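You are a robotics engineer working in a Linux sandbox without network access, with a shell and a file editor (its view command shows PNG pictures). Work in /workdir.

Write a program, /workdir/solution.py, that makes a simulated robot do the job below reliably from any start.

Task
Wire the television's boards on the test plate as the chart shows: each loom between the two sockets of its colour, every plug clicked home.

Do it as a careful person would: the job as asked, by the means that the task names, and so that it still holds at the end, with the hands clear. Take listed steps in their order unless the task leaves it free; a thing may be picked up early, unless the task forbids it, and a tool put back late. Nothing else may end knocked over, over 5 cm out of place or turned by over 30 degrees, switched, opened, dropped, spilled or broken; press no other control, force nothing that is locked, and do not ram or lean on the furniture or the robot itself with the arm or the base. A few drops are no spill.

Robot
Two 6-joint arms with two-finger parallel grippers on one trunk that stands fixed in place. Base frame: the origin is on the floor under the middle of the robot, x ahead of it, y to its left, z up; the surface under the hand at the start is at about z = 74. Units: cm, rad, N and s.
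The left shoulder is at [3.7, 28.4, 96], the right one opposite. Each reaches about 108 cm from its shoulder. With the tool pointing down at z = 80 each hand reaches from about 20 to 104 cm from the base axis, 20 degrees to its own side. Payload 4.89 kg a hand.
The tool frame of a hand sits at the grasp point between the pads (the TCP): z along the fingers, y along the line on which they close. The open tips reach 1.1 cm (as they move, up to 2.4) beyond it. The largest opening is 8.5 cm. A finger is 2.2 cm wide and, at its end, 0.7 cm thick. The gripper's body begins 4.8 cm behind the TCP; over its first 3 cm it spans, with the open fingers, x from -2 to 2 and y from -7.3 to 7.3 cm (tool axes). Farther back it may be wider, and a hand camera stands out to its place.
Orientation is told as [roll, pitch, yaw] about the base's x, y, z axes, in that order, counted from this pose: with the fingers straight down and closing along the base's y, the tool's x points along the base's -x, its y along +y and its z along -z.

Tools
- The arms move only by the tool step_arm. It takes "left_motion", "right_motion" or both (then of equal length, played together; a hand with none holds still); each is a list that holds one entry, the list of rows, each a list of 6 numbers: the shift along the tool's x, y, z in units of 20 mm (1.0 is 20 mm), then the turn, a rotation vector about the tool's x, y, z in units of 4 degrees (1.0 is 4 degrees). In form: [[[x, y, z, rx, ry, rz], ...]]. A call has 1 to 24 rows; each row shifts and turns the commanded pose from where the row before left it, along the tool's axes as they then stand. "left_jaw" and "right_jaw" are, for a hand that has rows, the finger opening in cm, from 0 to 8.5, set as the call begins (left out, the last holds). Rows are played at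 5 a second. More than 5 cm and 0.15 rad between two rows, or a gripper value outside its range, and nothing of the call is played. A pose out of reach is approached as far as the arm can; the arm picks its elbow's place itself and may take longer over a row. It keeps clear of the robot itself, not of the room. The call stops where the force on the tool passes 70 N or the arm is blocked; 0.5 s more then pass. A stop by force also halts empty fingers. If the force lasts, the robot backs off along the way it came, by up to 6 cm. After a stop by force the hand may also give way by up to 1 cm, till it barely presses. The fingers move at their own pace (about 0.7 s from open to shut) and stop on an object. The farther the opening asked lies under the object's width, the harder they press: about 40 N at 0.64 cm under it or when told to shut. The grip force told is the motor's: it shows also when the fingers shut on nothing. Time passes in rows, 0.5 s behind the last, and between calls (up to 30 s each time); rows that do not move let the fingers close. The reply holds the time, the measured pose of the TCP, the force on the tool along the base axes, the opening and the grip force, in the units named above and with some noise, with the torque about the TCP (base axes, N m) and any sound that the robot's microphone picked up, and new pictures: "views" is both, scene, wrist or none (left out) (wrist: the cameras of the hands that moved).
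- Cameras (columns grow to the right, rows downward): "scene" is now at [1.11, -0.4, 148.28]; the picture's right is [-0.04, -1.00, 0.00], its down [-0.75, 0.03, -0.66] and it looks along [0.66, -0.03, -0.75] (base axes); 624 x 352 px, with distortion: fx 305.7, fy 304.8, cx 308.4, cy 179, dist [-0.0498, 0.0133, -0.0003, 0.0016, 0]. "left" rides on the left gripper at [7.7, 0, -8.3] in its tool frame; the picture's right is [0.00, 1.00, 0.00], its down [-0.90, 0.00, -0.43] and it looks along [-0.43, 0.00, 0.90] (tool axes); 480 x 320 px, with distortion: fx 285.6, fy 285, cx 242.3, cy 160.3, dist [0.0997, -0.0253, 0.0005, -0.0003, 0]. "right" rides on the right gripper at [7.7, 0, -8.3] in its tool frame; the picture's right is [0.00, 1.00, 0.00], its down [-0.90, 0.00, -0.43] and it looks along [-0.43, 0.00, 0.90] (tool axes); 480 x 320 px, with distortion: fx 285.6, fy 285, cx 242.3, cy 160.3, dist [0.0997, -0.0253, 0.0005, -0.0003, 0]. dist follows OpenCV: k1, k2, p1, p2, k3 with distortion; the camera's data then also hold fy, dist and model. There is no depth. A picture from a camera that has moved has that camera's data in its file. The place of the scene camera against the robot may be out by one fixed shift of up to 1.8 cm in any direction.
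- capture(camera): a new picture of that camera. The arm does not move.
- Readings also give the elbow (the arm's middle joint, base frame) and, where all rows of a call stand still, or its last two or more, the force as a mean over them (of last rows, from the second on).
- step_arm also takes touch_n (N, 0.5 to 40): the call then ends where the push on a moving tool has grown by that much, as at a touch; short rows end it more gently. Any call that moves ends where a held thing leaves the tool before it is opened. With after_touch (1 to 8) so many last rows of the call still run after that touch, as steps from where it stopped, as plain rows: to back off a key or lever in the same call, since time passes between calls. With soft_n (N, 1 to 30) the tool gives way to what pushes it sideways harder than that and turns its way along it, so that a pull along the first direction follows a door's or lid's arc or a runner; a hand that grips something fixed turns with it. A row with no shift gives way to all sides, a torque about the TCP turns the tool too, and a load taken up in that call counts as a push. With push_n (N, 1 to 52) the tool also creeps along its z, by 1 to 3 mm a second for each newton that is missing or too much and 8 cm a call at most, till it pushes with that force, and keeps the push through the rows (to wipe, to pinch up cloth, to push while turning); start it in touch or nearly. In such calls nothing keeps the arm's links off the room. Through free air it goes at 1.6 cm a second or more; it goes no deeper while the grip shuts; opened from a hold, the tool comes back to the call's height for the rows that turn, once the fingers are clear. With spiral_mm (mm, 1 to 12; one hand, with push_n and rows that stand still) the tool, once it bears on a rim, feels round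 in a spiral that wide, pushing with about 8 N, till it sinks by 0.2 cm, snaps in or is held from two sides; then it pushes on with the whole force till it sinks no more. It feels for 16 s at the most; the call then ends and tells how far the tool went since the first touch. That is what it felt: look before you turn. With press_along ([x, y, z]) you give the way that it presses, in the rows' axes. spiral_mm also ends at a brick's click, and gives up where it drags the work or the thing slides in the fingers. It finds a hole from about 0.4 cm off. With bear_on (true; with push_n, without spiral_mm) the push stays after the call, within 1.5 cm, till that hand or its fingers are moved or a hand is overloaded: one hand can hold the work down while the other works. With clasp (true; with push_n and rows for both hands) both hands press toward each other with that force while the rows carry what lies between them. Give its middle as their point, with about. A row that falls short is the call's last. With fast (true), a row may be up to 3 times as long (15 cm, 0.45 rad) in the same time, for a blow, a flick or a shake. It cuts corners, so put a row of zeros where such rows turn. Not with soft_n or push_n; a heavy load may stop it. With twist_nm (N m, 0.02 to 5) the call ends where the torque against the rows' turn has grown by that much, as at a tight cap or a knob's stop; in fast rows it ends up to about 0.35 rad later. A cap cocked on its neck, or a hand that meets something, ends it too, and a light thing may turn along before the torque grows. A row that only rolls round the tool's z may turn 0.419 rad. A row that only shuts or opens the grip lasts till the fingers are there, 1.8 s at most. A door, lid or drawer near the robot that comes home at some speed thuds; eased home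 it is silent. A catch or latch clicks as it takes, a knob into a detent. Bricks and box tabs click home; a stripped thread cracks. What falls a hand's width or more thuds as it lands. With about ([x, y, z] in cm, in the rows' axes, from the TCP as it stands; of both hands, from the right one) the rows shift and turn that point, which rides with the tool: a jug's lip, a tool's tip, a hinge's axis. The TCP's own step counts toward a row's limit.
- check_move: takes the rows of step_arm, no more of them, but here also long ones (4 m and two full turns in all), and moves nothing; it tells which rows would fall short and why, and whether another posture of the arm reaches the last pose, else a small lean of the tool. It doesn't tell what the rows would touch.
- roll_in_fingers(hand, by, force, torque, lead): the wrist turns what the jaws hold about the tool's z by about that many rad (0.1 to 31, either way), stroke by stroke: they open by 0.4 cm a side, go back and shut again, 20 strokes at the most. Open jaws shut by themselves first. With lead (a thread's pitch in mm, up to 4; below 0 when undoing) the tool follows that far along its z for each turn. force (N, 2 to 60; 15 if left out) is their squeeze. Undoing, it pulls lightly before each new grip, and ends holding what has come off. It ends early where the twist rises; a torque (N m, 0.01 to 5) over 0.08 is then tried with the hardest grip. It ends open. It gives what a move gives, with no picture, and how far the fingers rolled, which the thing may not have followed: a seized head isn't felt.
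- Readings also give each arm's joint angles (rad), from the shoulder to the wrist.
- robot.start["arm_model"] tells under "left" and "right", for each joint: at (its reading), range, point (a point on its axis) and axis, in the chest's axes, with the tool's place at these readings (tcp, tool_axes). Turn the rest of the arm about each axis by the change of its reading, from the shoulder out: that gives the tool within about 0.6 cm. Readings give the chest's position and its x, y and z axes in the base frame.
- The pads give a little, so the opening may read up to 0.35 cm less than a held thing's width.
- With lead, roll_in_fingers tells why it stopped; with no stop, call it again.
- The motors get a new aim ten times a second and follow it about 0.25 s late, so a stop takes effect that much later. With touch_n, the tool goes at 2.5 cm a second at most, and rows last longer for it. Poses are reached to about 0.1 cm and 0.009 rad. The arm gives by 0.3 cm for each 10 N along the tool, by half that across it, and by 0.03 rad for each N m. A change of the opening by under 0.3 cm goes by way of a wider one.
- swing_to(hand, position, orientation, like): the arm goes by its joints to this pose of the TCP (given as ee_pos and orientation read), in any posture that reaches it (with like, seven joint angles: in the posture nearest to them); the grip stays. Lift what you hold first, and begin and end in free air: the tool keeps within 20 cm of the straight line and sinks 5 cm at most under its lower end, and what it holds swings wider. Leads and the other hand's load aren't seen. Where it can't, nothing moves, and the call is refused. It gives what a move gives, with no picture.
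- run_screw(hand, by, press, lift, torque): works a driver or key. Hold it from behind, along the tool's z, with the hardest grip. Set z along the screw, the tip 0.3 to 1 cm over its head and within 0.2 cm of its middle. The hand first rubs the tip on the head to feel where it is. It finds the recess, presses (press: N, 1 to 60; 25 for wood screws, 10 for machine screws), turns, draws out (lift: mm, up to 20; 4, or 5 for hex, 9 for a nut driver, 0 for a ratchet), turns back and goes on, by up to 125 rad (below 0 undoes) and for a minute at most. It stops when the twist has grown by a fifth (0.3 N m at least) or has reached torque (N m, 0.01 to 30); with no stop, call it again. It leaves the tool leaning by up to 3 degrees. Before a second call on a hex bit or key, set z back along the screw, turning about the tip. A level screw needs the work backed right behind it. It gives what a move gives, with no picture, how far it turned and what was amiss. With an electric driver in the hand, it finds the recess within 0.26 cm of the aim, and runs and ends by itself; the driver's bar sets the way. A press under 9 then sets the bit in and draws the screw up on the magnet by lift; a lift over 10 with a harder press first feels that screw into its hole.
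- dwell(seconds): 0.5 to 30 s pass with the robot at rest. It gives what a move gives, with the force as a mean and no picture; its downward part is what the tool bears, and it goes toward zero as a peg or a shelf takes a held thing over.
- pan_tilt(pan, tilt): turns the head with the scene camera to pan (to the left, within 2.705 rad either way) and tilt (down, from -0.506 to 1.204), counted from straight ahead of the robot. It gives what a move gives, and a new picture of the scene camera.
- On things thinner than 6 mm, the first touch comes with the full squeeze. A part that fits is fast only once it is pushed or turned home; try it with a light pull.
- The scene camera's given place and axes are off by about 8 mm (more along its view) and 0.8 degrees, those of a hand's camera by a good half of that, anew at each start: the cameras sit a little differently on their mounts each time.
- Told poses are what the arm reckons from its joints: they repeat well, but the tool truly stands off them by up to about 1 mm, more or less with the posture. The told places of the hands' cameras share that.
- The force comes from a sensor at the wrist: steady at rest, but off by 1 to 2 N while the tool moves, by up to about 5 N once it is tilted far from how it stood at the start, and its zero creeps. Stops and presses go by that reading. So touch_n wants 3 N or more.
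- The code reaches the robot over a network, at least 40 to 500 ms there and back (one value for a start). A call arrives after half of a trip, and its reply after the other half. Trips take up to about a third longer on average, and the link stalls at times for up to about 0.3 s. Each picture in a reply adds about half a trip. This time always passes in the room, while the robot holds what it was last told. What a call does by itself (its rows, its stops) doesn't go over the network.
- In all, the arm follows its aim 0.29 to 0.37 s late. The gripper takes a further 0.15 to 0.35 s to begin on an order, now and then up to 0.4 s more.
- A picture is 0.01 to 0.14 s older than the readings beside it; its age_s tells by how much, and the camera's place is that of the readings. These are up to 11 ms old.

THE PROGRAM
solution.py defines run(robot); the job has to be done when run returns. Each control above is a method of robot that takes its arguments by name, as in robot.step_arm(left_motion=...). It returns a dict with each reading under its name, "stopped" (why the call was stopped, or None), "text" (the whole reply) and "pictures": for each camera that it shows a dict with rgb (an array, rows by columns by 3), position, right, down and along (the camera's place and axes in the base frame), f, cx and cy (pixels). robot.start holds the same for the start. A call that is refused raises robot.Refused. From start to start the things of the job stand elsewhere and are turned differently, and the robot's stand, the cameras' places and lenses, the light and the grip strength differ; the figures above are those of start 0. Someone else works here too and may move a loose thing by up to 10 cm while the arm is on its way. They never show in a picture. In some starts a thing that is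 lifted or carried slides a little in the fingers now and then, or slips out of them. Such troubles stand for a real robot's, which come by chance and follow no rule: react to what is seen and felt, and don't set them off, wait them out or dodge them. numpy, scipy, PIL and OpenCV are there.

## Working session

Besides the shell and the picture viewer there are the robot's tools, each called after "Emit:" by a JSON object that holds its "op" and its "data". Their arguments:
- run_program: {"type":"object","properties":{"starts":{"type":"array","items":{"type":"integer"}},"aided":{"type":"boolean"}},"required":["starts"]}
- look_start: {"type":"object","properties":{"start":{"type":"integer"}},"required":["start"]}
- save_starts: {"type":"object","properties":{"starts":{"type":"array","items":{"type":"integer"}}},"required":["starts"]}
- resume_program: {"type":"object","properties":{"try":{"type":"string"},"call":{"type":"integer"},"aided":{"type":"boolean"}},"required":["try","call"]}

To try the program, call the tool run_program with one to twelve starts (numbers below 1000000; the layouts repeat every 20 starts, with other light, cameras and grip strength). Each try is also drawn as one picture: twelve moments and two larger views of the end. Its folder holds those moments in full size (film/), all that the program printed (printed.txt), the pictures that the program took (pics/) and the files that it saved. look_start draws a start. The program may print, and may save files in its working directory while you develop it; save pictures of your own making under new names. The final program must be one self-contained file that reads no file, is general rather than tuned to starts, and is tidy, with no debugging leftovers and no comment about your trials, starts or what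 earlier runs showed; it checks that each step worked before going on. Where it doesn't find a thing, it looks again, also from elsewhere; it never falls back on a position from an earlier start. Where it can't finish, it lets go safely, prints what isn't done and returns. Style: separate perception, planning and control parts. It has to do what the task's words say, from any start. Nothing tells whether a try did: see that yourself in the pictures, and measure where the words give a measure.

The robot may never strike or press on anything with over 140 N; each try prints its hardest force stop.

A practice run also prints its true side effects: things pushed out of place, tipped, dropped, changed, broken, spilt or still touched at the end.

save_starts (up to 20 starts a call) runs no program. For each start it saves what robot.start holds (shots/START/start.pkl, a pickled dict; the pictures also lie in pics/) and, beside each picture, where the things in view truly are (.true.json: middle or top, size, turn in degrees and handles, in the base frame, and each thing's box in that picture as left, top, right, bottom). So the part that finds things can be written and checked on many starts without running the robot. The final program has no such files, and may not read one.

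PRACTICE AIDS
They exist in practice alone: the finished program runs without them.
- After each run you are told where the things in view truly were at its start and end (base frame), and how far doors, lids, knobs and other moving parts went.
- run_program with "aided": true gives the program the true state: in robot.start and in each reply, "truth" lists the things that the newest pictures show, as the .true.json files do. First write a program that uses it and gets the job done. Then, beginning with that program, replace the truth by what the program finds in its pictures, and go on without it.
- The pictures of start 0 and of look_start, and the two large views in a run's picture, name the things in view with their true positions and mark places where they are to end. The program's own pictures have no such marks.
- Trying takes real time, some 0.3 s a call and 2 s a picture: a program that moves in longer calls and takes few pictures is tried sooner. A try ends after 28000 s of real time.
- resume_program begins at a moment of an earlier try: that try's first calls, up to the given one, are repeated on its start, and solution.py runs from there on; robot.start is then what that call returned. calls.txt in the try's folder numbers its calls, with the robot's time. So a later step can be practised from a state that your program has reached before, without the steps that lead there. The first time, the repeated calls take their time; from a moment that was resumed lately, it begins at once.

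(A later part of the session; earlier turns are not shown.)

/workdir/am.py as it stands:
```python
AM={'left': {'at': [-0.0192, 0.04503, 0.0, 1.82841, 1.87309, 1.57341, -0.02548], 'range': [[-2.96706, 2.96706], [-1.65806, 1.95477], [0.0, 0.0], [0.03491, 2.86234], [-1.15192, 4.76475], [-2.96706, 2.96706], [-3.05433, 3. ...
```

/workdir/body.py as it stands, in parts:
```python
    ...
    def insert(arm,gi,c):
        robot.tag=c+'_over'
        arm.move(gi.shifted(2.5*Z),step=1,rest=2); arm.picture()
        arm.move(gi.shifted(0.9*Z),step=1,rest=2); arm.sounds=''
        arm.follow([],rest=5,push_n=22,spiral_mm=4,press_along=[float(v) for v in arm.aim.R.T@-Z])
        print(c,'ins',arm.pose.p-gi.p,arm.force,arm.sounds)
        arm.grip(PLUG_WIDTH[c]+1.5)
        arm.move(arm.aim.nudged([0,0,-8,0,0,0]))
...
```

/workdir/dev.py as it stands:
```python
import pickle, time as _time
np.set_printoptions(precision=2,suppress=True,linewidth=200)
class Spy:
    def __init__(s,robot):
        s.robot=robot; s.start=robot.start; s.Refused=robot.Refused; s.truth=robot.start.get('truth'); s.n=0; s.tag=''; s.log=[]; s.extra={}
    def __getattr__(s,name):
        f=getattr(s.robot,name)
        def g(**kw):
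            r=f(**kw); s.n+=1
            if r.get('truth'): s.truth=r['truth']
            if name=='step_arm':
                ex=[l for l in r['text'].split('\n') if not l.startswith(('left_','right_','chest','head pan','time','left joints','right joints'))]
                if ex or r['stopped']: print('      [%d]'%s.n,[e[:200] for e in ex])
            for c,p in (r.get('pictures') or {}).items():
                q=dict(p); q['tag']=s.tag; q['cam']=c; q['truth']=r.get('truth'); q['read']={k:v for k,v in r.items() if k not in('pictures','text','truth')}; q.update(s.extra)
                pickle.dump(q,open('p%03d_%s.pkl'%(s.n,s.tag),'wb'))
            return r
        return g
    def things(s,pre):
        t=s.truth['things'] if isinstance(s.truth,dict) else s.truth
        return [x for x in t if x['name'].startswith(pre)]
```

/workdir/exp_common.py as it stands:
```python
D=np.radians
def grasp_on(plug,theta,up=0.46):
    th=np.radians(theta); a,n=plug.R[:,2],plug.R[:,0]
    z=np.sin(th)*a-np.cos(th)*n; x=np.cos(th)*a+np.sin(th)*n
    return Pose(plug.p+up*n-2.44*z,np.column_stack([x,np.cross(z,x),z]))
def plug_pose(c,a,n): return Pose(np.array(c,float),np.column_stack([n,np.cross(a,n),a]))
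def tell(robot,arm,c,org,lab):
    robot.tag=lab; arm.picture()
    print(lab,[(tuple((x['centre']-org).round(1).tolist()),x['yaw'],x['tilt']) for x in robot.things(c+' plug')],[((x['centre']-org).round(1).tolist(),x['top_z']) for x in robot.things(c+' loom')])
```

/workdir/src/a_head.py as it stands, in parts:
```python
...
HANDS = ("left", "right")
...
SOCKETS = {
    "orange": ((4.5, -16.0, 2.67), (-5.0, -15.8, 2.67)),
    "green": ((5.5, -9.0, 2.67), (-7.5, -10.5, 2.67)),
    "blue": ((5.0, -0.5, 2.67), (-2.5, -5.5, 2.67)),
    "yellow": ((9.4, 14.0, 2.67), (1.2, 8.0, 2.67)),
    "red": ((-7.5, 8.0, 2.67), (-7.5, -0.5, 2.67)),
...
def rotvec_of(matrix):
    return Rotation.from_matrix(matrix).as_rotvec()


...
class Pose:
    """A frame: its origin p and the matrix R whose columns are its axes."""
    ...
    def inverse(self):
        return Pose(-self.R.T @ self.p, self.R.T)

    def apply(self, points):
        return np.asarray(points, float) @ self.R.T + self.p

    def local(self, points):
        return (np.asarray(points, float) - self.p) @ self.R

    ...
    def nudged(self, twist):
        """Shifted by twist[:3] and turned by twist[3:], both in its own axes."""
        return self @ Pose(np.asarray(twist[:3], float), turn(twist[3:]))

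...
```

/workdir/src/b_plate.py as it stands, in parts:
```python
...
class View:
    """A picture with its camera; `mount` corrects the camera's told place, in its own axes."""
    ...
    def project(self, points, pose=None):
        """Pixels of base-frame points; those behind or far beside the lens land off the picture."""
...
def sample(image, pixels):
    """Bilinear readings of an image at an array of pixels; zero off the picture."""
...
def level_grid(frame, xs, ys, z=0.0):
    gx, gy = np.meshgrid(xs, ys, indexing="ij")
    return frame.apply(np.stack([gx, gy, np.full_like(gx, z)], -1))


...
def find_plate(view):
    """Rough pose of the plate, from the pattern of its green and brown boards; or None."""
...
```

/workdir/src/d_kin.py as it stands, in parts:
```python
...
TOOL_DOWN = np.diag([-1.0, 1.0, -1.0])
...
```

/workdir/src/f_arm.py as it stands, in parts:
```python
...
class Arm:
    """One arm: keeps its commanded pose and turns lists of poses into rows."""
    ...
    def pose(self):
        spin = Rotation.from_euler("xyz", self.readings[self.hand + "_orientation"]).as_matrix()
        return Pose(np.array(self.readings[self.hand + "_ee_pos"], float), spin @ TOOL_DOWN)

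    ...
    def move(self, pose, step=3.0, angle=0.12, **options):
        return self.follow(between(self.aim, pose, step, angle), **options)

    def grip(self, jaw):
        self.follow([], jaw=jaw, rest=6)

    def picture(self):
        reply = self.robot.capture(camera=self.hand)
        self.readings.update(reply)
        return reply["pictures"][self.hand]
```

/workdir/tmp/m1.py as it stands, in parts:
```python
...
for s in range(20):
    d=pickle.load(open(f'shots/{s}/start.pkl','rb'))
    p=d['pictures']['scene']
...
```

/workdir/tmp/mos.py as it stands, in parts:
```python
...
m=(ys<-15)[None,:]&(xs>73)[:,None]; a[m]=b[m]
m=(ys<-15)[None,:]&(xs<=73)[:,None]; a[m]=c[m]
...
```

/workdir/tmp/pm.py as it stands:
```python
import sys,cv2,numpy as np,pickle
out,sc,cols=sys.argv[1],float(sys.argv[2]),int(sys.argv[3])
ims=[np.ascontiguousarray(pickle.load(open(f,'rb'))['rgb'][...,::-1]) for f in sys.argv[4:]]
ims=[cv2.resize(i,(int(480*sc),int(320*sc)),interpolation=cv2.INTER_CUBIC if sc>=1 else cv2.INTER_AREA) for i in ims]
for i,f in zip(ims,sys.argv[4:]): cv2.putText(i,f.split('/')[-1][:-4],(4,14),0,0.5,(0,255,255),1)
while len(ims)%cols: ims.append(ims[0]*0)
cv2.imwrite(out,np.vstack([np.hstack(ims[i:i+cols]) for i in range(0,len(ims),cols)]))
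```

```bash
cd /workdir && ls runs runs/013_start12 && grep -n -i green runs/013_start12/printed.txt | head -20; cat runs/013_start12/printed.txt | cut -c1-250 | head -90
```

```text
runs:
002_start1
003_start0
004_start0
005_start0
006_start0
007_start0
008_start0
009_start12
009_start5
010_start12
011_start12
012_start12
013_start12

runs/013_start12:
calls.txt
film
film.png
p004_cal.pkl
p006_cal.pkl
p008_cal.pkl
p010_cal.pkl
p014_cal.pkl
p016_cal.pkl
p018_cal.pkl
p020_cal.pkl
p025_orange_flat.pkl
p035_orange_hang.pkl
p038_orange_over.pkl
p044_orange_stand.pkl
p046_orange_stand.pkl
p048_orange_stand.pkl
p050_orange_pre.pkl
p054_orange_held.pkl
p057_orange_over.pkl
p062_orange_done.pkl
p066_orange_top.pkl
p069_green_flat.pkl
p079_green_hang.pkl
p082_green_over.pkl
p088_green_stand.pkl
p090_green_stand.pkl
p092_green_stand.pkl
p094_green_pre.pkl
p098_green_held.pkl
p101_green_over.pkl
p106_green_done.pkl
p110_green_top.pkl
p113_blue_flat.pkl
p122_blue_hang.pkl
p125_blue_over.pkl
p131_blue_stand.pkl
p133_blue_stand.pkl
p135_blue_stand.pkl
p137_blue_pre.pkl
p141_blue_held.pkl
p144_blue_over.pkl
p149_blue_done.pkl
p153_blue_top.pkl
p157_yellow_flat.pkl
p167_yellow_hang.pkl
p170_yellow_over.pkl
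p176_yellow_stand.pkl
p178_yellow_stand.pkl
p180_yellow_stand.pkl
p182_yellow_pre.pkl
p186_yellow_held.pkl
p189_yellow_over.pkl
p194_yellow_done.pkl
p198_yellow_top.pkl
p201_red_flat.pkl
p210_red_hang.pkl
p213_red_over.pkl
p219_red_stand.pkl
p221_red_stand.pkl
p223_red_stand.pkl
p225_red_pre.pkl
p229_red_held.pkl
p232_red_over.pkl
p237_red_done.pkl
p241_red_top.pkl
pics
printed.txt
solution.py
12:green_hang [((-0.1, 8.9, 16.2), 180.0, 1), ((0.4, 13.6, 2.3), 175.0, 15)] [([0.7, 15.1, 14.7], 97.9)]
14:green ins [-0.15  0.07 -0.24] [-1.2  0.9  3.6] heard: snap
15:green_stand [((-0.0, 0.0, -0.0), 179.0, 2), ((0.3, 12.8, -1.0), 177.0, 19)] [([0.3, 6.4, 7.2], 89.8)]
19:green ins [-1.24 -0.26 -1.38] [-0.2  1.2  2.6] 
20:green_done [((5.5, -9.0, 3.3), 179.0, 2), ((5.8, 3.8, 2.3), 175.0, 19)] [([5.9, -2.6, 10.5], 89.8)]
left 3 5 [68.54  8.93 73.98] -0.05 [-0.31 -0.11  0.08] [-0.13  0.13 -0.43] 0.2
right 3 6 [68.52  8.97 74.01] -0.06 [-0.21 -0.04 -0.57] [-0.04 -0.39  0.32] 0.22
      [31] ['right hand out of reach, approached as far as the arm can: row 12 (row 12: joint 3 at its end (1 is at the shoulder); short by 1.1 cm and 0.0 rad)']
orange_hang [((0.1, -7.7, 2.6), -179.0, 15), ((-0.1, -3.0, 16.1), 179.0, 0)] [([0.2, -9.2, 14.9], 97.9)]
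      [40] ['the right tool went since the first touch: [-0.12, 0.0, -0.6]', 'heard: snap', 'stopped in row 5 (right hand): it sank and bears again, or is held from two sides; the commanded pose is now the measured one']
orange ins [-0.07  0.01 -0.3 ] [0.5 1.4 3.5] heard: snap
orange_stand [((0.3, -6.5, -1.9), -179.0, 7), ((0.0, 0.0, -0.0), -179.0, 2)] [([0.2, -5.0, 7.0], 89.8)]
grip 2.13
      [59] ['the right tool went since the first touch: [-0.06, 0.01, -0.59]', 'heard: snap', 'stopped in row 5 (right hand): it sank and bears again, or is held from two sides; the commanded pose is now the measured one']
orange ins [-0.1  0.  -0.3] [-0.5  2.8  1.7] heard: snap
orange_done [((-5.0, -15.8, 3.2), -179.0, 0), ((4.5, -16.0, 3.3), -179.0, 2)] [([-0.0, -18.0, 10.7], 89.6)]
green_hang [((-0.1, 8.9, 16.2), 180.0, 1), ((0.4, 13.6, 2.3), 175.0, 15)] [([0.7, 15.1, 14.7], 97.9)]
      [84] ['the right tool went since the first touch: [-0.12, -0.05, -0.71]', 'heard: snap', 'stopped in row 5 (right hand): it sank and bears again, or is held from two sides; the commanded pose is now the measured one']
green ins [-0.15  0.07 -0.24] [-1.2  0.9  3.6] heard: snap
green_stand [((-0.0, 0.0, -0.0), 179.0, 2), ((0.3, 12.8, -1.0), 177.0, 19)] [([0.3, 6.4, 7.2], 89.8)]
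      [95] ["stopped in row 8 (right hand): the force on the tool changed by as much as was asked; the commanded pose now lies on the row's line, as far along as the tool got"]
grip 0.0
      [103] ['the right tool went since the first touch: [-1.19, -0.23, -0.9]', 'stopped in row 5 (right hand): it sank and bears again, or is held from two sides; the commanded pose is now the measured one']
green ins [-1.24 -0.26 -1.38] [-0.2  1.2  2.6] 
green_done [((5.5, -9.0, 3.3), 179.0, 2), ((5.8, 3.8, 2.3), 175.0, 19)] [([5.9, -2.6, 10.5], 89.8)]
      [115] ["stopped in row 4 (right hand): the force on the tool changed by as much as was asked; the commanded pose now lies on the row's line, as far along as the tool got"]
blue_hang [((-0.0, 4.0, 16.2), 179.0, 1), ((0.3, 9.0, 2.6), 178.0, 15)] [([0.5, 10.4, 15.0], 97.9)]
      [127] ['the right tool went since the first touch: [-0.13, -0.08, -0.69]', 'heard: snap', 'stopped in row 5 (right hand): it sank and bears again, or is held from two sides; the commanded pose is now the measured one']
blue ins [-0.18  0.09 -0.26] [-2.  -1.4  2.8] heard: snap
blue_stand [((-0.0, 0.0, -0.0), 179.0, 3), ((0.5, 8.1, -1.3), 180.0, 8)] [([0.9, 5.1, 7.3], 90.2)]
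      [138] ["stopped in row 8 (right hand): the force on the tool changed by as much as was asked; the commanded pose now lies on the row's line, as far along as the tool got"]
grip 2.88
      [146] ['the right tool went since the first touch: [-0.23, -0.02, -0.76]', 'heard: snap', 'stopped in row 5 (right hand): it sank and bears again, or is held from two sides; the commanded pose is now the measured one']
blue ins [-0.27 -0.03 -0.09] [-3.7  0.6  4. ] heard: snap
blue_done [((5.0, -0.5, 3.3), 180.0, 2), ((-2.4, -5.5, 3.3), -180.0, 5)] [([0.8, -1.0, 10.5], 89.5)]
yellow_hang [((-0.0, -3.9, 15.6), -178.0, 1), ((0.5, -8.7, 1.9), -175.0, 15)] [([0.8, -10.1, 14.3], 97.3)]
      [172] ['the left tool went since the first touch: [0.01, -0.1, -0.69]', 'heard: snap', 'stopped in row 5 (left hand): it sank and bears again, or is held from two sides; the commanded pose is now the measured one']
yellow ins [-0.02 -0.08  0.06] [ 0.5 -0.1  2.8] heard: snap
yellow_stand [((-0.0, 0.0, -0.1), -179.0, 0), ((0.6, -7.7, -0.6), -176.0, 0)] [([0.6, -4.6, 7.8], 90.7)]
grip 1.79
      [191] ['the left tool went since the first touch: [-0.12, -0.05, -0.65]', 'heard: snap', 'stopped in row 5 (left hand): it sank and bears again, or is held from two sides; the commanded pose is now the measured one']
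yellow ins [-0.12 -0.05 -0.33] [-0.1 -0.4  2.5] heard: snap
yellow_done [((9.4, 14.0, 3.2), -179.0, 0), ((1.2, 8.0, 3.3), -179.0, 2)] [([6.1, 9.7, 11.0], 90.1)]
red_hang [((-0.0, -8.5, 15.9), -179.0, 1), ((0.4, -13.3, 2.4), -177.0, 15)] [([0.6, -14.7, 14.7], 97.7)]
      [215] ['the left tool went since the first touch: [-0.1, -0.07, -0.7]', 'heard: snap', 'stopped in row 5 (left hand): it sank and bears again, or is held from two sides; the commanded pose is now the measured one']
red ins [-0.1  -0.07 -0.18] [-1.2  1.2  2.5] heard: snap
red_stand [((-0.0, 0.0, -0.1), -180.0, 1), ((0.6, -11.0, 0.1), -178.0, 7)] [([0.5, -5.5, 8.0], 90.7)]
grip 2.41
      [234] ['the left tool went since the first touch: [-0.43, -0.1, -0.78]', 'heard: snap', 'stopped in row 5 (left hand): it sank and bears again, or is held from two sides; the commanded pose is now the measured one']
red ins [-0.4  -0.08 -0.19] [0.4 0.4 2.4] heard: snap
red_done [((-7.5, 8.0, 3.2), -180.0, 0), ((-7.6, -0.5, 3.3), -180.0, 5)] [([-7.6, 3.2, 11.4], 91.0)]
```

```bash
cd /workdir && python3 tmp/pm.py tmp/m.png 1 3 runs/013_start12/p*green*.pkl && ls runs/013_start12/p*green*.pkl
```

```text
runs/013_start12/p069_green_flat.pkl
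runs/013_start12/p079_green_hang.pkl
runs/013_start12/p082_green_over.pkl
runs/013_start12/p088_green_stand.pkl
runs/013_start12/p090_green_stand.pkl
runs/013_start12/p092_green_stand.pkl
runs/013_start12/p094_green_pre.pkl
runs/013_start12/p098_green_held.pkl
runs/013_start12/p101_green_over.pkl
runs/013_start12/p106_green_done.pkl
runs/013_start12/p110_green_top.pkl
```

View /workdir/tmp/m.png

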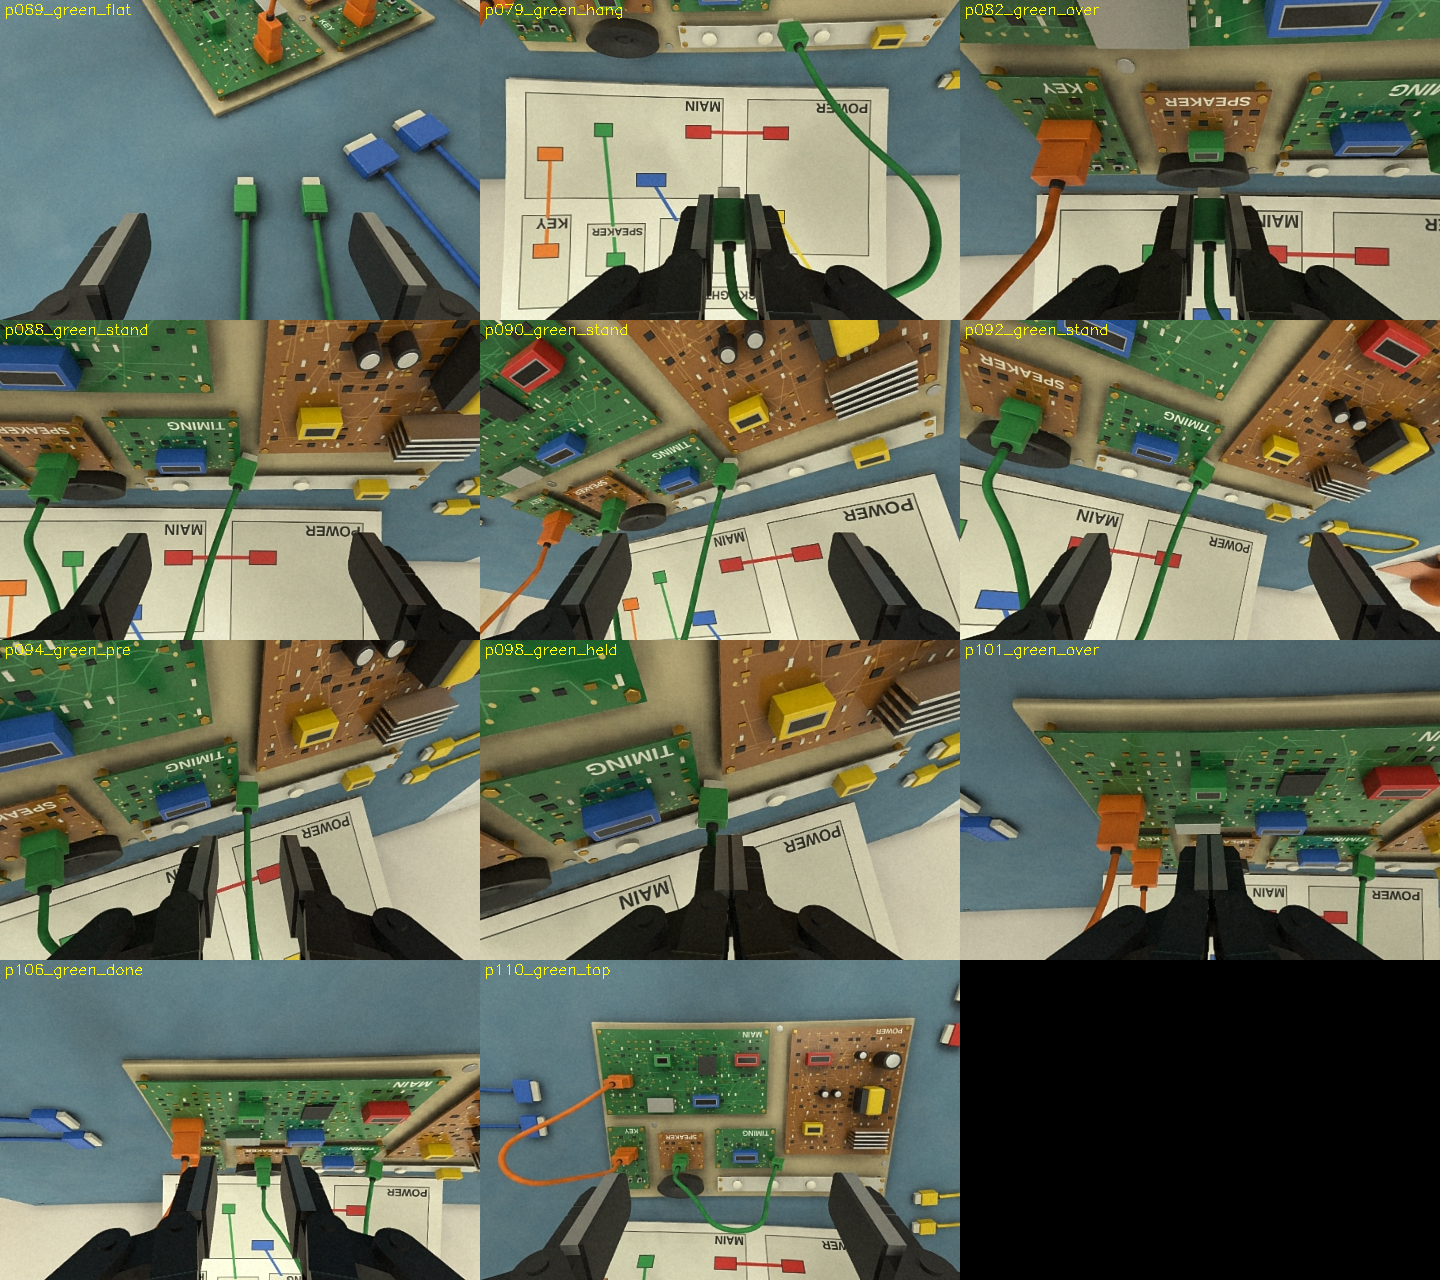

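```bash
cd /workdir && cat src/a_head.py src/b_plate.py src/d_kin.py exp_common.py > lib0.py && cat > tmp/t1.py <<'E'
import sys; sys.path.insert(0,'/workdir')
from lib0 import *
import pickle,glob
np.set_printoptions(precision=2,suppress=True,linewidth=200)
for f in ['p094_green_pre','p098_green_held','p137_blue_pre','p141_blue_held','p182_yellow_pre','p186_yellow_held']:
    q=pickle.load(open('runs/013_start12/'+f+'.pkl','rb')); c=f.split('_')[1]
    h=q['cam']; r=q['read']
    T=Pose(np.array(r[h+'_ee_pos']),Rotation.from_euler('xyz',r[h+'_orientation']).as_matrix()@TOOL_DOWN)
    P=Pose(*q['plate'])
    th=q['truth']; th=th['things'] if isinstance(th,dict) else th
    print(f,P.local(T.apply([0,0,2.44])),r[h+'_wrist_force'],[(P.local(x['centre']),T.local(x['centre'])) for x in th if x['name'].startswith(c+' plug')])
E
python3 tmp/t1.py; python3 -c "
import pickle
q=pickle.load(open('/workdir/runs/013_start12/p094_green_pre.pkl','rb')); print(q['truth'])
print(q['read'].keys())"
```

```text
[{'name': 'red loom', 'centre': [57.5, 41.3, 74.3], 'corners': [[56.5, 46.6, 74.2], [54.4, 34.9, 74.5], [59.0, 34.3, 74.5], [59.8, 46.2, 74.2]], 'top_z': 74.5}, {'name': 'red plug', 'centre': [54.2, 33.3, 74.5], 'size': [1.0, 2.4, 2.7], 'yaw': -83.0, 'tilt': 90, 'foot_top_z': [74.0, 75.0]}, {'name': 'red plug', 'centre': [58.8, 32.8, 74.5], 'size': [1.0, 2.4, 2.7], 'yaw': -146.0, 'tilt': 90, 'foot_top_z': [74.0, 75.0]}, {'name': 'yellow loom', 'centre': [81.6, 41.7, 74.3], 'corners': [[82.7, 47.0, 74.2], [79.4, 46.6, 74.2], [80.0, 34.8, 74.5], [84.6, 35.2, 74.5]], 'top_z': 74.5}, {'name': 'yellow plug', 'centre': [80.2, 33.2, 74.5], 'size': [1.0, 1.8, 2.7], 'yaw': 64.0, 'tilt': 90, 'foot_top_z': [74.0, 75.0]}, {'name': 'yellow plug', 'centre': [84.8, 33.7, 74.5], 'size': [1.0, 1.8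, 2.7], 'yaw': 112.0, 'tilt': 90, 'foot_top_z': [74.0, 75.0]}, {'name': 'blue loom', 'centre': [67.2, -27.1, 74.3], 'corners': [[69.6, -20.4, 74.5], [65.0, -20.4, 74.5], [65.5, -32.2, 74.2], [68.8, -32.3, 74.2]], 'top_z': 74.5}, {'name': 'blue plug', 'centre': [65.0, -18.8, 74.5], 'size': [1.0, 2.8, 2.7], 'yaw': 83.0, 'tilt': 90, 'foot_top_z': [74.0, 75.0]}, {'name': 'blue plug', 'centre': [69.6, -18.9, 74.5], 'size': [1.0, 2.8, 2.7], 'yaw': 102.0, 'tilt': 90, 'foot_top_z': [74.0, 75.0]}, {'name': 'green loom', 'centre': [74.3, 6.4, 84.5], 'corners': [[74.2, 12.3, 77.7], [73.9, -0.1, 80.9], [73.9, -0.1, 80.9], [74.2, 12.3, 77.7]], 'top_z': 89.8}, {'name': 'green plug', 'centre': [74.0, 0.0, 77.3], 'size': [1.0, 1.5, 2.7], 'yaw': 179.0, 'tilt': 2, 'foot_top_z': [75.9, 78.6]}, {'name': 'green plug', 'centre': [74.3, 12.8, 76.3], 'size': [1.0, 1.5, 2.7], 'yaw': 177.0, 'tilt': 19, 'foot_top_z': [74.7, 77.8]}, {'name': 'orange loom', 'centre': [68.5, -9.0, 84.7], 'corners': [[72.9, -6.8, 80.9], [63.5, -6.8, 78.8], [66.9, -12.1, 87.3], [68.8, -11.6, 89.5]], 'top_z': 89.6}, {'name': 'orange plug', 'centre': [63.5, -6.8, 77.2], 'size': [1.0, 2.1, 2.7], 'yaw': -179.0, 'tilt': 0, 'foot_top_z': [75.9, 78.6]}, {'name': 'orange plug', 'centre': [73.0, -7.0, 77.3], 'size': [1.0, 2.1, 2.7], 'yaw': -179.0, 'tilt': 2, 'foot_top_z': [75.9, 78.6]}, {'name': 'wiring chart', 'centre': [94.5, 6.0, 87.3], 'size': [42.0, 19.3, 26.5], 'yaw': -93.0, 'tilt': 0, 'foot_top_z': [74.0, 100.5]}]
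dict_keys(['stopped', 'taken'])Traceback (most recent call last):
  File "/workdir/tmp/t1.py", line 8, in <module>
    T=Pose(np.array(r[h+'_ee_pos']),Rotation.from_euler('xyz',r[h+'_orientation']).as_matrix()@TOOL_DOWN)
                    ~^^^^^^^^^^^^^
KeyError: 'right_ee_pos'
```

```bash
cd /workdir && cat > tmp/t1.py <<'E'
import sys; sys.path.insert(0,'/workdir')
from lib0 import *
import pickle,glob
np.set_printoptions(precision=2,suppress=True,linewidth=200)
s=pickle.load(open('shots/12/start.pkl','rb'))
print(s.keys())
for h in HANDS:
    T=Pose(np.array(s[h+'_ee_pos']),Rotation.from_euler('xyz',s[h+'_orientation']).as_matrix()@TOOL_DOWN)
    C=T.inverse()@View(s['pictures'][h]).told
    print(C.p,C.R.round(4), np.degrees(rotvec_of(C.R)))
for f in ['p094_green_pre','p098_green_held','p137_blue_pre','p141_blue_held','p182_yellow_pre','p186_yellow_held']:
    q=pickle.load(open('runs/013_start12/'+f+'.pkl','rb')); c=f.split('_')[1]
    T=View(q).told@C.inverse()
    P=Pose(*q['plate'])
    th=q['truth']
    print(f,P.local(T.apply([0,0,2.44])),[(P.local(x['centre']),T.local(x['centre'])) for x in th if x['name'].startswith(c+' plug')])
print(q.keys(), q['read'])
E
python3 tmp/t1.py; cat runs/013_start12/calls.txt | sed -n 92,99p | cut -c1-400
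```

```text
dict_keys(['stopped', 'text', 'time', 'left_ee_pos', 'left_orientation', 'left_wrist_force', 'left_torque', 'left_grip_width', 'left_gripper_force', 'left_joint angles', 'left_elbow', 'right_ee_pos', 'right_orientation', 'right_wrist_force', 'right_torque', 'right_grip_width', 'right_gripper_force', 'right_joint angles', 'right_elbow', 'chest position', 'chest axes', 'head pan, tilt', 'pictures', 'arm_model'])
[ 7.61 -0.06 -8.25] [[ 0.   -0.9  -0.43]
 [ 1.    0.    0.  ]
 [ 0.   -0.43  0.9 ]] [-20.   -20.    88.32]
[ 7.69  0.07 -8.31] [[ 0.   -0.9  -0.43]
 [ 1.    0.   -0.  ]
 [ 0.   -0.43  0.9 ]] [-19.92 -20.04  88.33]
p094_green_pre [1.53 1.93 7.67] [(array([ 5.49, -8.96,  3.29]), array([ -2.86, -11.75,   5.16])), (array([5.78, 3.84, 2.29]), array([-0.2 ,  0.03,  9.55]))]
p098_green_held [5.47 3.81 5.22] [(array([ 5.49, -8.96,  3.29]), array([ -1.41, -12.7 ,   0.56])), (array([5.88, 3.94, 2.29]), array([ 1.27, -0.83,  4.98]))]
p137_blue_pre [1.17 8.4  7.66] [(array([ 4.99, -0.46,  3.29]), array([ 0.03, -8.18,  9.17])), (array([5.48, 7.64, 1.99]), array([-0.27,  0.02,  9.6 ]))]
p141_blue_held [5.18 7.61 4.92] [(array([ 4.99, -0.46,  3.29]), array([ 1.72, -7.78,  4.56])), (array([5.68, 7.74, 4.69]), array([-0.28,  0.16,  2.9 ]))]
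p182_yellow_pre [5.77 6.28 8.3 ] [(array([ 9.37, 14.04,  3.19]), array([-0.02,  7.75,  8.71])), (array([9.98, 6.34, 2.69]), array([-0.24,  0.04,  9.44]))]
p186_yellow_held [9.73 6.33 5.57] [(array([ 9.37, 14.04,  3.19]), array([1.67, 7.71, 4.22])), (array([9.98, 6.44, 5.79]), array([-0.33,  0.12,  2.4 ]))]
dict_keys(['position', 'right', 'down', 'along', 'f', 'cx', 'cy', 'fy', 'dist', 'model', 'age_s', 'rgb', 'tag', 'cam', 'truth', 'read', 'plate', 'mount']) {'stopped': None, 'taken': ''}
92 217.0 s capture
93 219.5 s step_arm
94 219.8 s capture
95 223.6 s step_arm
96 226.3 s step_arm
97 228.3 s step_arm
98 228.6 s capture
99 232.3 s step_arm
```

```bash
cd /workdir && head -c 600 am.py; cat > body.py <<'E'
def run(robot):
    robot.start['arm_model']=AM
    robot=Spy(robot); rd=dict(robot.start)
    arm=Arm(robot,'right',rd); robot.tag='t'
    g=arm.aim.nudged([0,0,7,0,0,0])
    arm.move(g,step=1,touch_n=5); print(g.local(arm.pose.p),arm.force,arm.opening); arm.picture()
    for j in (2.4,1.9,1.4,0.8,0):
        arm.grip(j); print(j,g.local(arm.pose.p),arm.force,arm.opening,rd['right_gripper_force']); arm.picture()
        print([(g.local(x['centre']),x['yaw'],x['tilt']) for x in robot.things('green plug')])
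E
grep -o '^[A-Za-z_]* *=' am.py; cat src/a_head.py src/b_plate.py src/d_kin.py src/f_arm.py dev.py exp_common.py am.py body.py > solution.py
```

```text
AM={'left': {'at': [-0.0192, 0.04503, 0.0, 1.82841, 1.87309, 1.57341, -0.02548], 'range': [[-2.96706, 2.96706], [-1.65806, 1.95477], [0.0, 0.0], [0.03491, 2.86234], [-1.15192, 4.76475], [-2.96706, 2.96706], [-3.05433, 3.05433]], 'point': [[6.0, 42.0, 0.0], [6.26, 28.2, 0.0], [6.26, 28.2, 0.0], [7.92, 41.34, 42.46], [45.34, 42.05, 30.78], [45.58, 29.36, 30.78], [55.57, 29.57, 20.78]], 'axis': [[0.0, 0.0, -1.0], [-0.0191, 0.9998, 0.0], [0.0, 0.0, 0.0], [-0.0191, 0.9998, 0.0], [0.0191, -0.9998, 0.0], [0.9998, 0.0191, -0.0003], [0.0003, -0.0025, 1.0]], 'slides': [False, False, False, False, False,AM=
```

Emit:
{"op": "resume_program", "data": {"try": "013_start12", "call": 93, "aided": true}}

```text
start 12: the program ran to its end; ended at 238 s after 12 calls; force stops 0; side effects: green loom b is still touched; picture: runs/014_start12/film.png
truly, at the start (base frame, cm): red loom middle [57.5, 41.3, 74.3]; red plug middle [54.2, 33.3, 74.5], turned -83.0 degrees; red plug middle [58.8, 32.8, 74.5], turned -146.0 degrees; yellow loom middle [81.6, 41.7, 74.3]; yellow plug middle [80.2, 33.2, 74.5], turned 64.0 degrees; yellow plug middle [84.8, 33.7, 74.5], turned 112.0 degrees; blue loom middle [67.2, -27.1, 74.3]; blue plug middle [65.0, -18.8, 74.5], turned 83.0 degrees; blue plug middle [69.6, -18.9, 74.5], turned 102.0 degrees; green loom middle [53.5, -25.7, 74.3]; green plug middle [55.5, -17.4, 74.5], turned -100.0 degrees; green plug middle [59.5, -19.6, 74.5], turned -132.0 degrees; orange loom middle [78.4, -26.9, 74.3]; orange plug middle [77.4, -18.4, 74.5], turned 3.0 degrees; orange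 plug middle [81.9, -19.1, 74.5], turned -124.0 degrees
truly, at the end (base frame, cm): red loom middle [57.5, 41.3, 74.3]; red plug middle [54.2, 33.3, 74.5], turned -83.0 degrees; red plug middle [58.8, 32.8, 74.5], turned -146.0 degrees; yellow loom middle [81.6, 41.7, 74.3]; yellow plug middle [80.2, 33.2, 74.5], turned 64.0 degrees; yellow plug middle [84.8, 33.7, 74.5], turned 112.0 degrees; green loom middle [74.3, 6.3, 84.5]; green plug middle [74.3, 12.8, 76.3], turned 176.0 degrees; orange loom middle [68.5, -9.0, 84.7]; wiring chart middle [94.5, 6.0, 87.3], turned -93.0 degrees; screen cloth middle [80.9, 62.8, 75.3], its own corners [[69.1, 52.4, 74.1], [90.2, 52.4, 74.1], [91.9, 72.1, 74.4], [70.1, 72.6, 74.2]], 43% lying open
      [1] ["stopped in row 7 (right hand): the force on the tool changed by as much as was asked; the commanded pose now lies on the row's line, as far along as the tool got"]
[-0.02  0.06 -1.04] [-0.6  2.   4.6] 2.83
2.4 [ 0.01 -0.06 -0.97] [0.1 0.  2.4] 2.35 0.1
[(array([ -2.88, -11.79,  -1.81]), 179.0, 2), (array([-0.22, -0.02,  2.58]), 177.0, 19)]
1.9 [ 0.01 -0.06 -0.97] [ 0.5 -0.1  2.7] 1.96 0.0
[(array([ -2.88, -11.79,  -1.81]), 179.0, 2), (array([-0.22, -0.02,  2.58]), 177.0, 19)]
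1.4 [ 0.   -0.06 -0.98] [0.4 0.3 2.7] 1.48 4.5
[(array([ -2.88, -11.79,  -1.81]), 179.0, 2), (array([-0.22, -0.02,  2.58]), 177.0, 21)]
0.8 [-0.   -0.05 -0.99] [0.3 0.2 2.6] 1.48 36.9
[(array([ -2.88, -11.79,  -1.81]), 179.0, 2), (array([-0.22, -0.02,  2.58]), 176.0, 21)]
0 [-0.   -0.05 -0.99] [0.3 0.4 2.8] 1.48 37.1
[(array([ -2.88, -11.79,  -1.81]), 179.0, 2), (array([-0.22, -0.02,  2.58]), 176.0, 21)]
```

```bash
cd /workdir && python3 tmp/pm.py tmp/m.png 2 2 runs/014_start12/p002_t.pkl runs/014_start12/p008_t.pkl; ls runs/014_start12
```

```text
calls.txt
film
film.png
p002_t.pkl
p004_t.pkl
p006_t.pkl
p008_t.pkl
p010_t.pkl
p012_t.pkl
pics
printed.txt
solution.py
```

View /workdir/tmp/m.png

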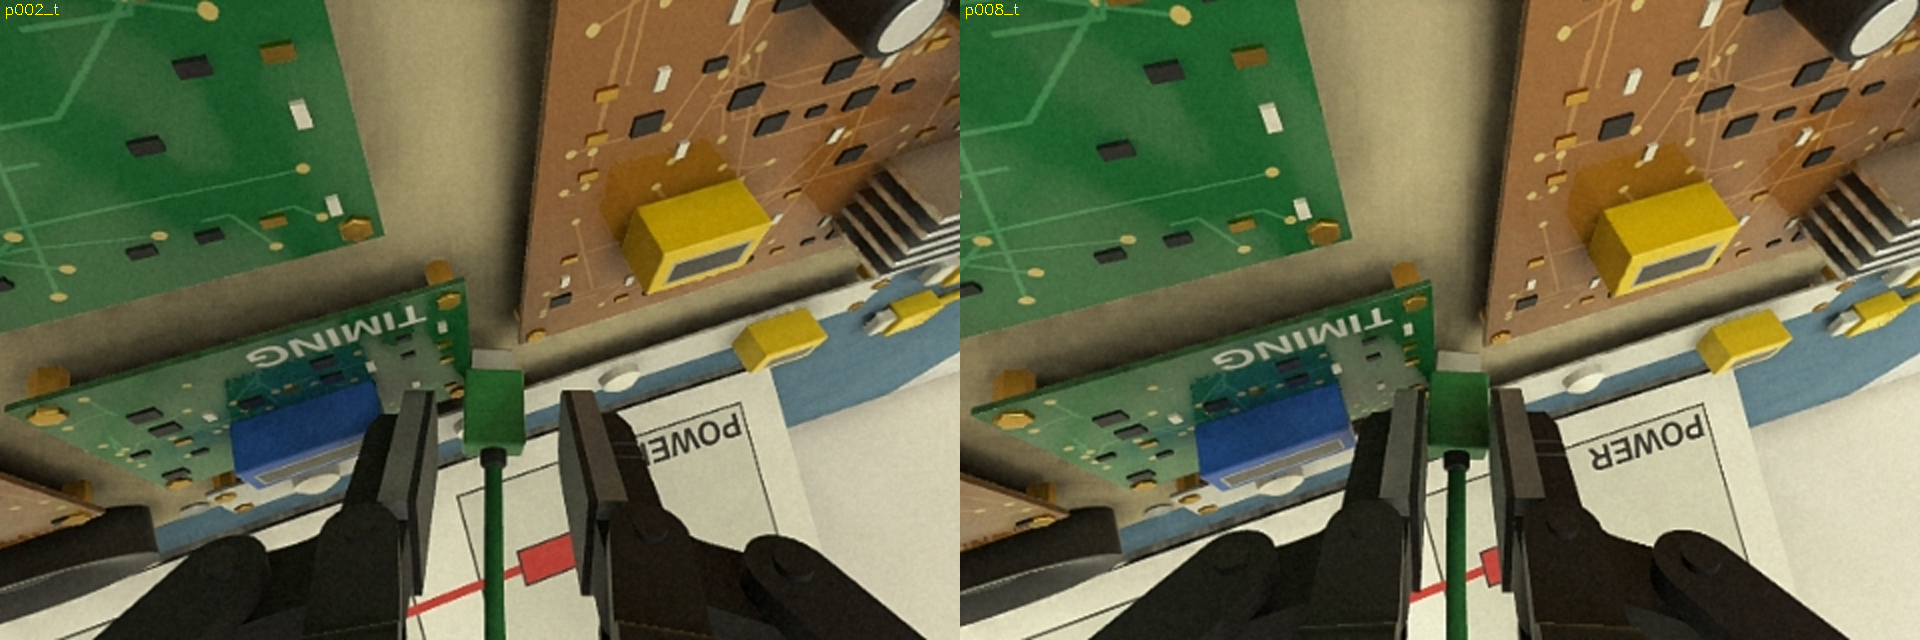

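```bash
cd /workdir && ls runs/013_start12/film runs/014_start12/film shots/0 shots/0/pics; cat > tmp/t2.py <<'E'
import json,glob,numpy as np
np.set_printoptions(precision=1,suppress=True,linewidth=200)
for s in range(20):
    T={}
    for f in glob.glob(f'shots/{s}/pics/*.true.json'):
        j=json.load(open(f)); j=j['things'] if isinstance(j,dict) else j
        for x in j: T[(x['name'],tuple(x.get('centre',[])))]=x
    if s==0: print({k[0] for k in T})
    pl=[x for x in T.values() if 'plate' in x['name']]
    ch=[x for x in T.values() if 'chart' in x['name']]
    print(s,[(x['centre'],x['yaw']) for x in pl],[(x['centre'],x['yaw']) for x in ch],[x['centre'][:2] for x in T.values() if 'cloth' in x['name']])
E
python3 tmp/t2.py; ls tmp
```

```text
runs/013_start12/film:
00_0s.png
01_27s.png
02_51s.png
03_80s.png
04_108s.png
05_142s.png
06_177s.png
07_228s.png
08_296s.png
09_370s.png
10_463s.png
11_557s.png

runs/014_start12/film:
00_0s.png
01_21s.png
02_33s.png
03_51s.png
04_71s.png
05_87s.png
06_108s.png
07_121s.png
08_150s.png
09_177s.png
10_204s.png
11_238s.png

shots/0:
pics
start.pkl

shots/0/pics:
000_left.json
000_left.png
000_left.true.json
000_right.json
000_right.png
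000_right.true.json
000_scene.json
000_scene.png
000_scene.true.json
{'blue plug', 'orange loom', 'screen cloth', 'orange plug', 'blue loom', 'green plug', 'red loom', 'red plug', 'yellow plug', 'green loom', 'yellow loom'}
0 [] [] [[85.9, 42.8]]
1 [] [] []
2 [] [] []
3 [] [] []
4 [] [([88.7, 9.1, 87.3], -94.0)] []
5 [] [([89.0, 10.8, 87.3], -88.0)] []
6 [] [] []
7 [] [] []
8 [] [([85.1, 14.2, 87.3], -96.0)] []
9 [] [] []
10 [] [] []
11 [] [([93.8, -5.9, 87.3], -90.0)] []
12 [] [] []
13 [] [([92.2, 9.9, 87.3], -89.0)] []
14 [] [([96.0, -12.0, 87.3], -91.0)] []
15 [] [] [[70.9, 57.8]]
16 [] [] []
17 [] [] [[85.9, 62.8]]
18 [] [] []
19 [] [([87.9, 17.4, 87.3], -93.0)] []
a.png
b.png
ba.pkl
ba.py
last.sh
m.png
m0.png
m1.png
m1.py
mont.py
mos.py
pm.py
t1.py
t2.py
tri.py
```

View /workdir/runs/014_start12/film/11_238s.png

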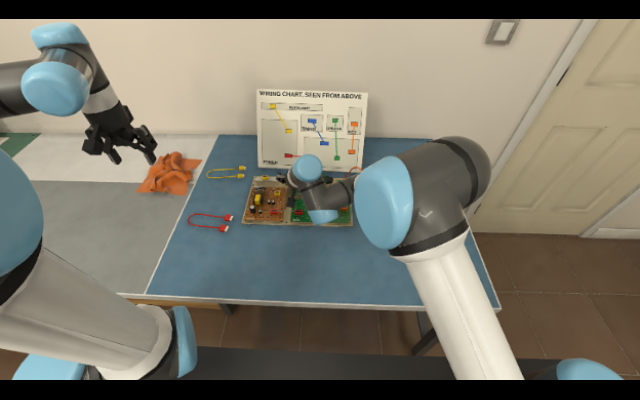

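```bash
cd /workdir && cat tmp/mos.py | head -30; cat > tmp/t3.py <<'E'
import sys; sys.path.insert(0,'/workdir')
from lib0 import *
import pickle,glob
ims=[]
for s in range(20):
    st=pickle.load(open(f'shots/{s}/start.pkl','rb'))
    v=View(st['pictures']['scene']); P=find_plate(v)
    g=level_grid(P,np.arange(45,-45,-0.33),np.arange(65,-65,-0.33))
    im=sample(v.rgb,v.project(g)).astype(np.uint8)[...,::-1].copy()
    cv2.putText(im,'%d (%.0f,%.0f)'%(s,*P.p[:2]),(4,14),0,0.5,(0,255,255),1)
    ims.append(im)
cv2.imwrite('tmp/m.png',np.vstack([np.hstack(ims[i:i+4]) for i in range(0,20,4)]))
E
python3 tmp/t3.py
```

```text
import pickle,numpy as np,cv2
def cam(n,d='003_start0'): 
    r=pickle.load(open(f'runs/{d}/{n}.pkl','rb')); return list(r['pictures'].values())[0]
def rect(p,z,xs,ys):
    X,Y=np.meshgrid(xs,ys,indexing='ij')
    P=np.stack([X,Y,np.full_like(X,z)],-1)-p['position']
    u=P@p['right']/(P@p['along']); v=P@p['down']/(P@p['along'])
    k=p['dist']; r2=u*u+v*v; f=1+k[0]*r2+k[1]*r2*r2
    im=cv2.remap(p['rgb'],(u*f*p['f']+p['cx']).astype('f4'),(v*f*p['fy']+p['cy']).astype('f4'),cv2.INTER_CUBIC)
    im[r2>1.2]=0
    return im
xs=np.arange(88,60,-1/30); ys=np.arange(10,-33,-1/30)
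a=rect(cam('a0'),75.1,xs,ys); b=rect(cam('b2'),75.1,xs,ys); c=rect(cam('b1'),75.1,xs,ys)
m=(ys<-15)[None,:]&(xs>73)[:,None]; a[m]=b[m]
m=(ys<-15)[None,:]&(xs<=73)[:,None]; a[m]=c[m]
a=np.ascontiguousarray(a[...,::-1])
for x in range(62,88,2): cv2.line(a,(0,(88-x)*30),(25,(88-x)*30),(0,255,255)); cv2.putText(a,str(x),(25,(88-x)*30+4),0,.45,(0,255,255))
for y in range(8,-33,-2): cv2.line(a,((10-y)*30,0),((10-y)*30,25),(0,255,255)); cv2.putText(a,str(y),((10-y)*30-8,38),0,.45,(0,255,255))
cv2.imwrite('tmp/a.png',a)
z=lambda im,x,y,w,h:cv2.resize(im[y:y+h,x:x+w,::-1],(400,400*h//w),interpolation=cv2.INTER_CUBIC)
cv2.imwrite('tmp/b.png',np.hstack([z(cam('pre','005_start0')['rgb'],200,180,160,120)[:300],z(cam('a3')['rgb'],390,85,80,60),z(cam('near','006_start0')['rgb'],185,135,133,100)[:300],z(cam('a2')['rgb'],0,75,80,60)]))
```

View /workdir/tmp/m.png

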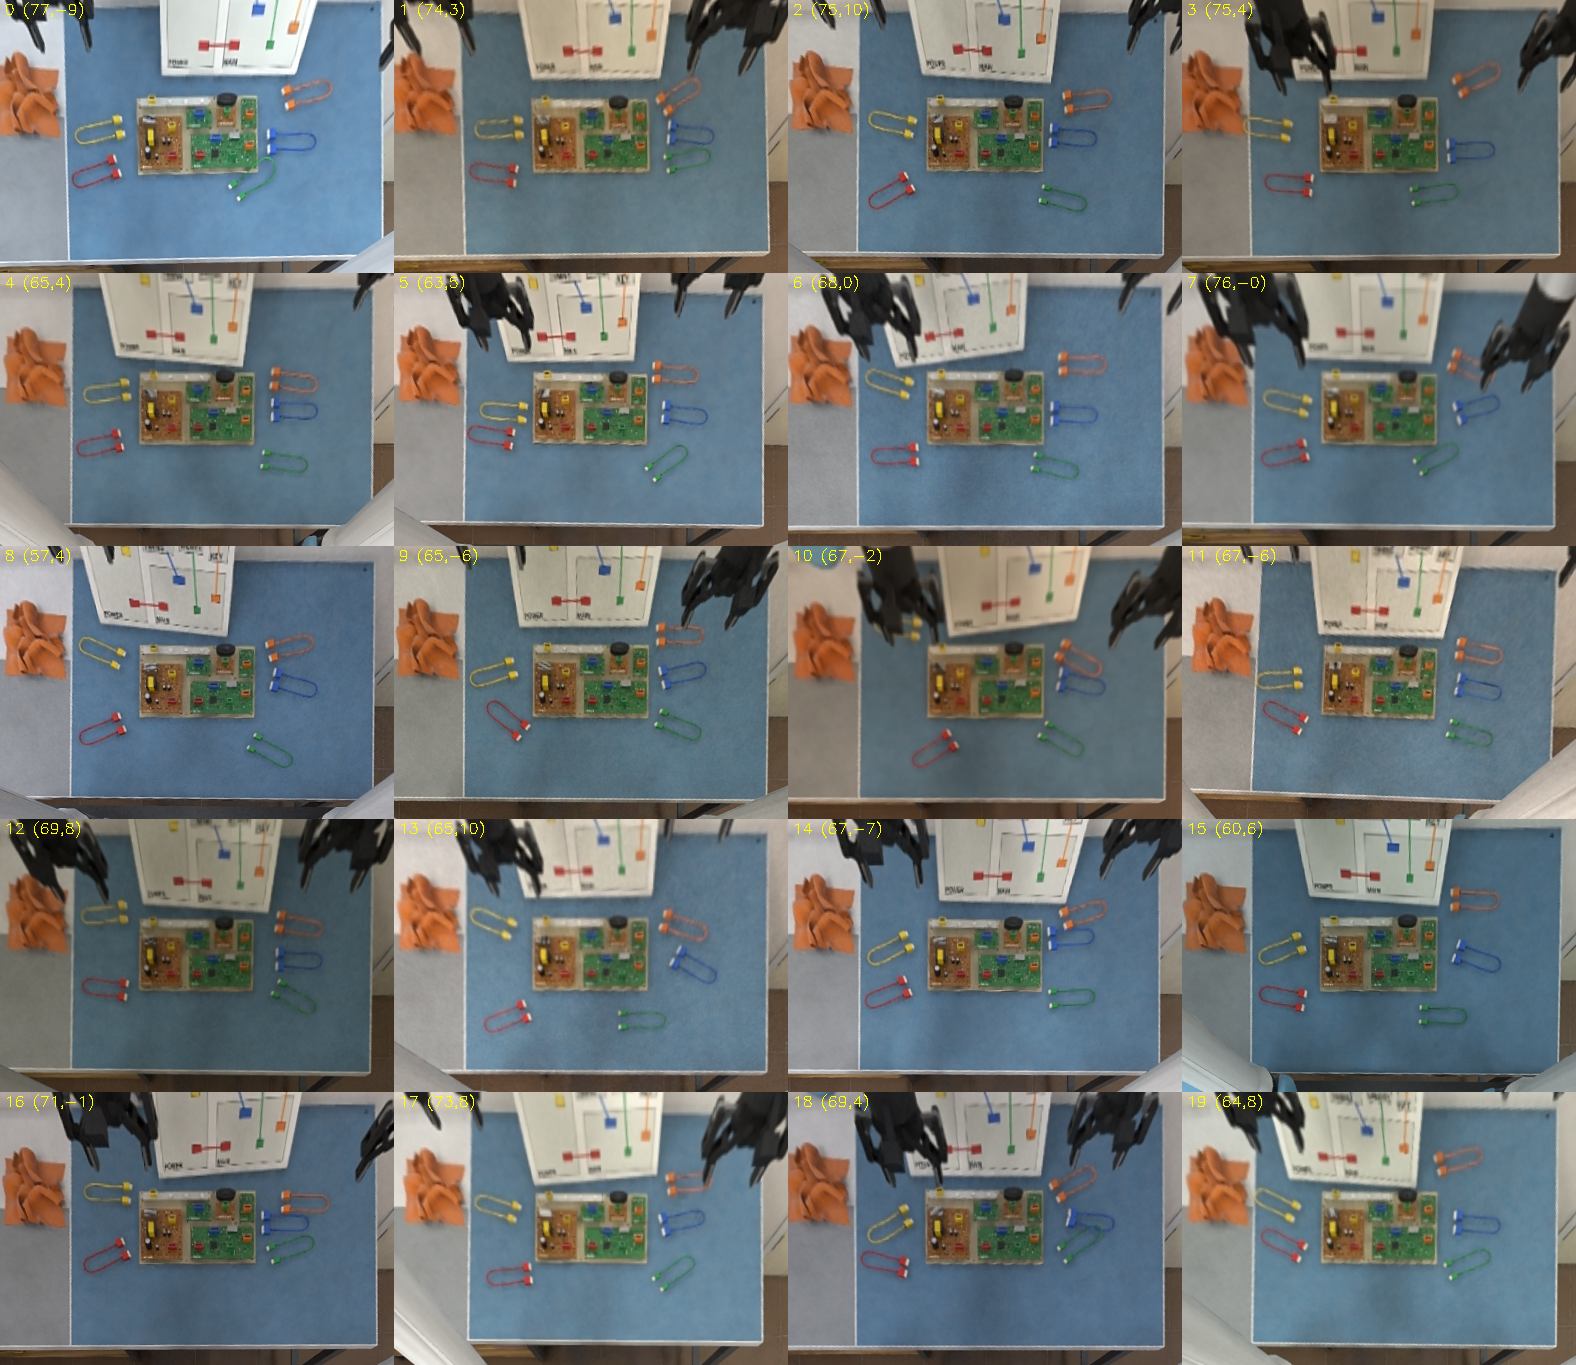

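```bash
cd /workdir && cat > tmp/t4.py <<'E'
import sys; sys.path.insert(0,'/workdir')
from lib0 import *
import pickle,glob
np.set_printoptions(precision=2,suppress=True,linewidth=220)
# crops of plugs from the run pictures
import itertools
mp,mm=pickle.load(open('tmp/ba.pkl','rb'))
print(mm.keys())
ims=[]
for run in ['009_start5','009_start12','013_start12']:
  for c in SOCKETS:
    for tag in ['flat','stand']:
      fs=sorted(glob.glob(f'runs/{run}/p*_{c}_{tag}.pkl'))[:2 if tag=='stand' else 1]
      for f in fs:
        q=pickle.load(open(f,'rb')); v=View(q,q['mount'][q['cam']] if '013' in run else mm[(run,q['cam'])])
        ps=[np.array(x['centre']) for x in q['truth'] if x['name']==c+' plug']
        if not ps: continue
        p=min(ps,key=lambda p:np.linalg.norm(v.project(p)-v.centre))
        u=v.project(p)
        im=cv2.getRectSubPix(q['rgb'],(80,80),tuple(map(float,u)))
        ims.append(cv2.resize(im[...,::-1],(200,200),interpolation=cv2.INTER_CUBIC))
while len(ims)%9: ims.append(ims[0]*0)
cv2.imwrite('tmp/m.png',np.vstack([np.hstack(ims[i:i+9]) for i in range(0,len(ims),9)]))
E
python3 tmp/t4.py
```

```text
dict_keys([('009_start12', 'left'), ('009_start12', 'right'), ('009_start5', 'left'), ('009_start5', 'right')])
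```

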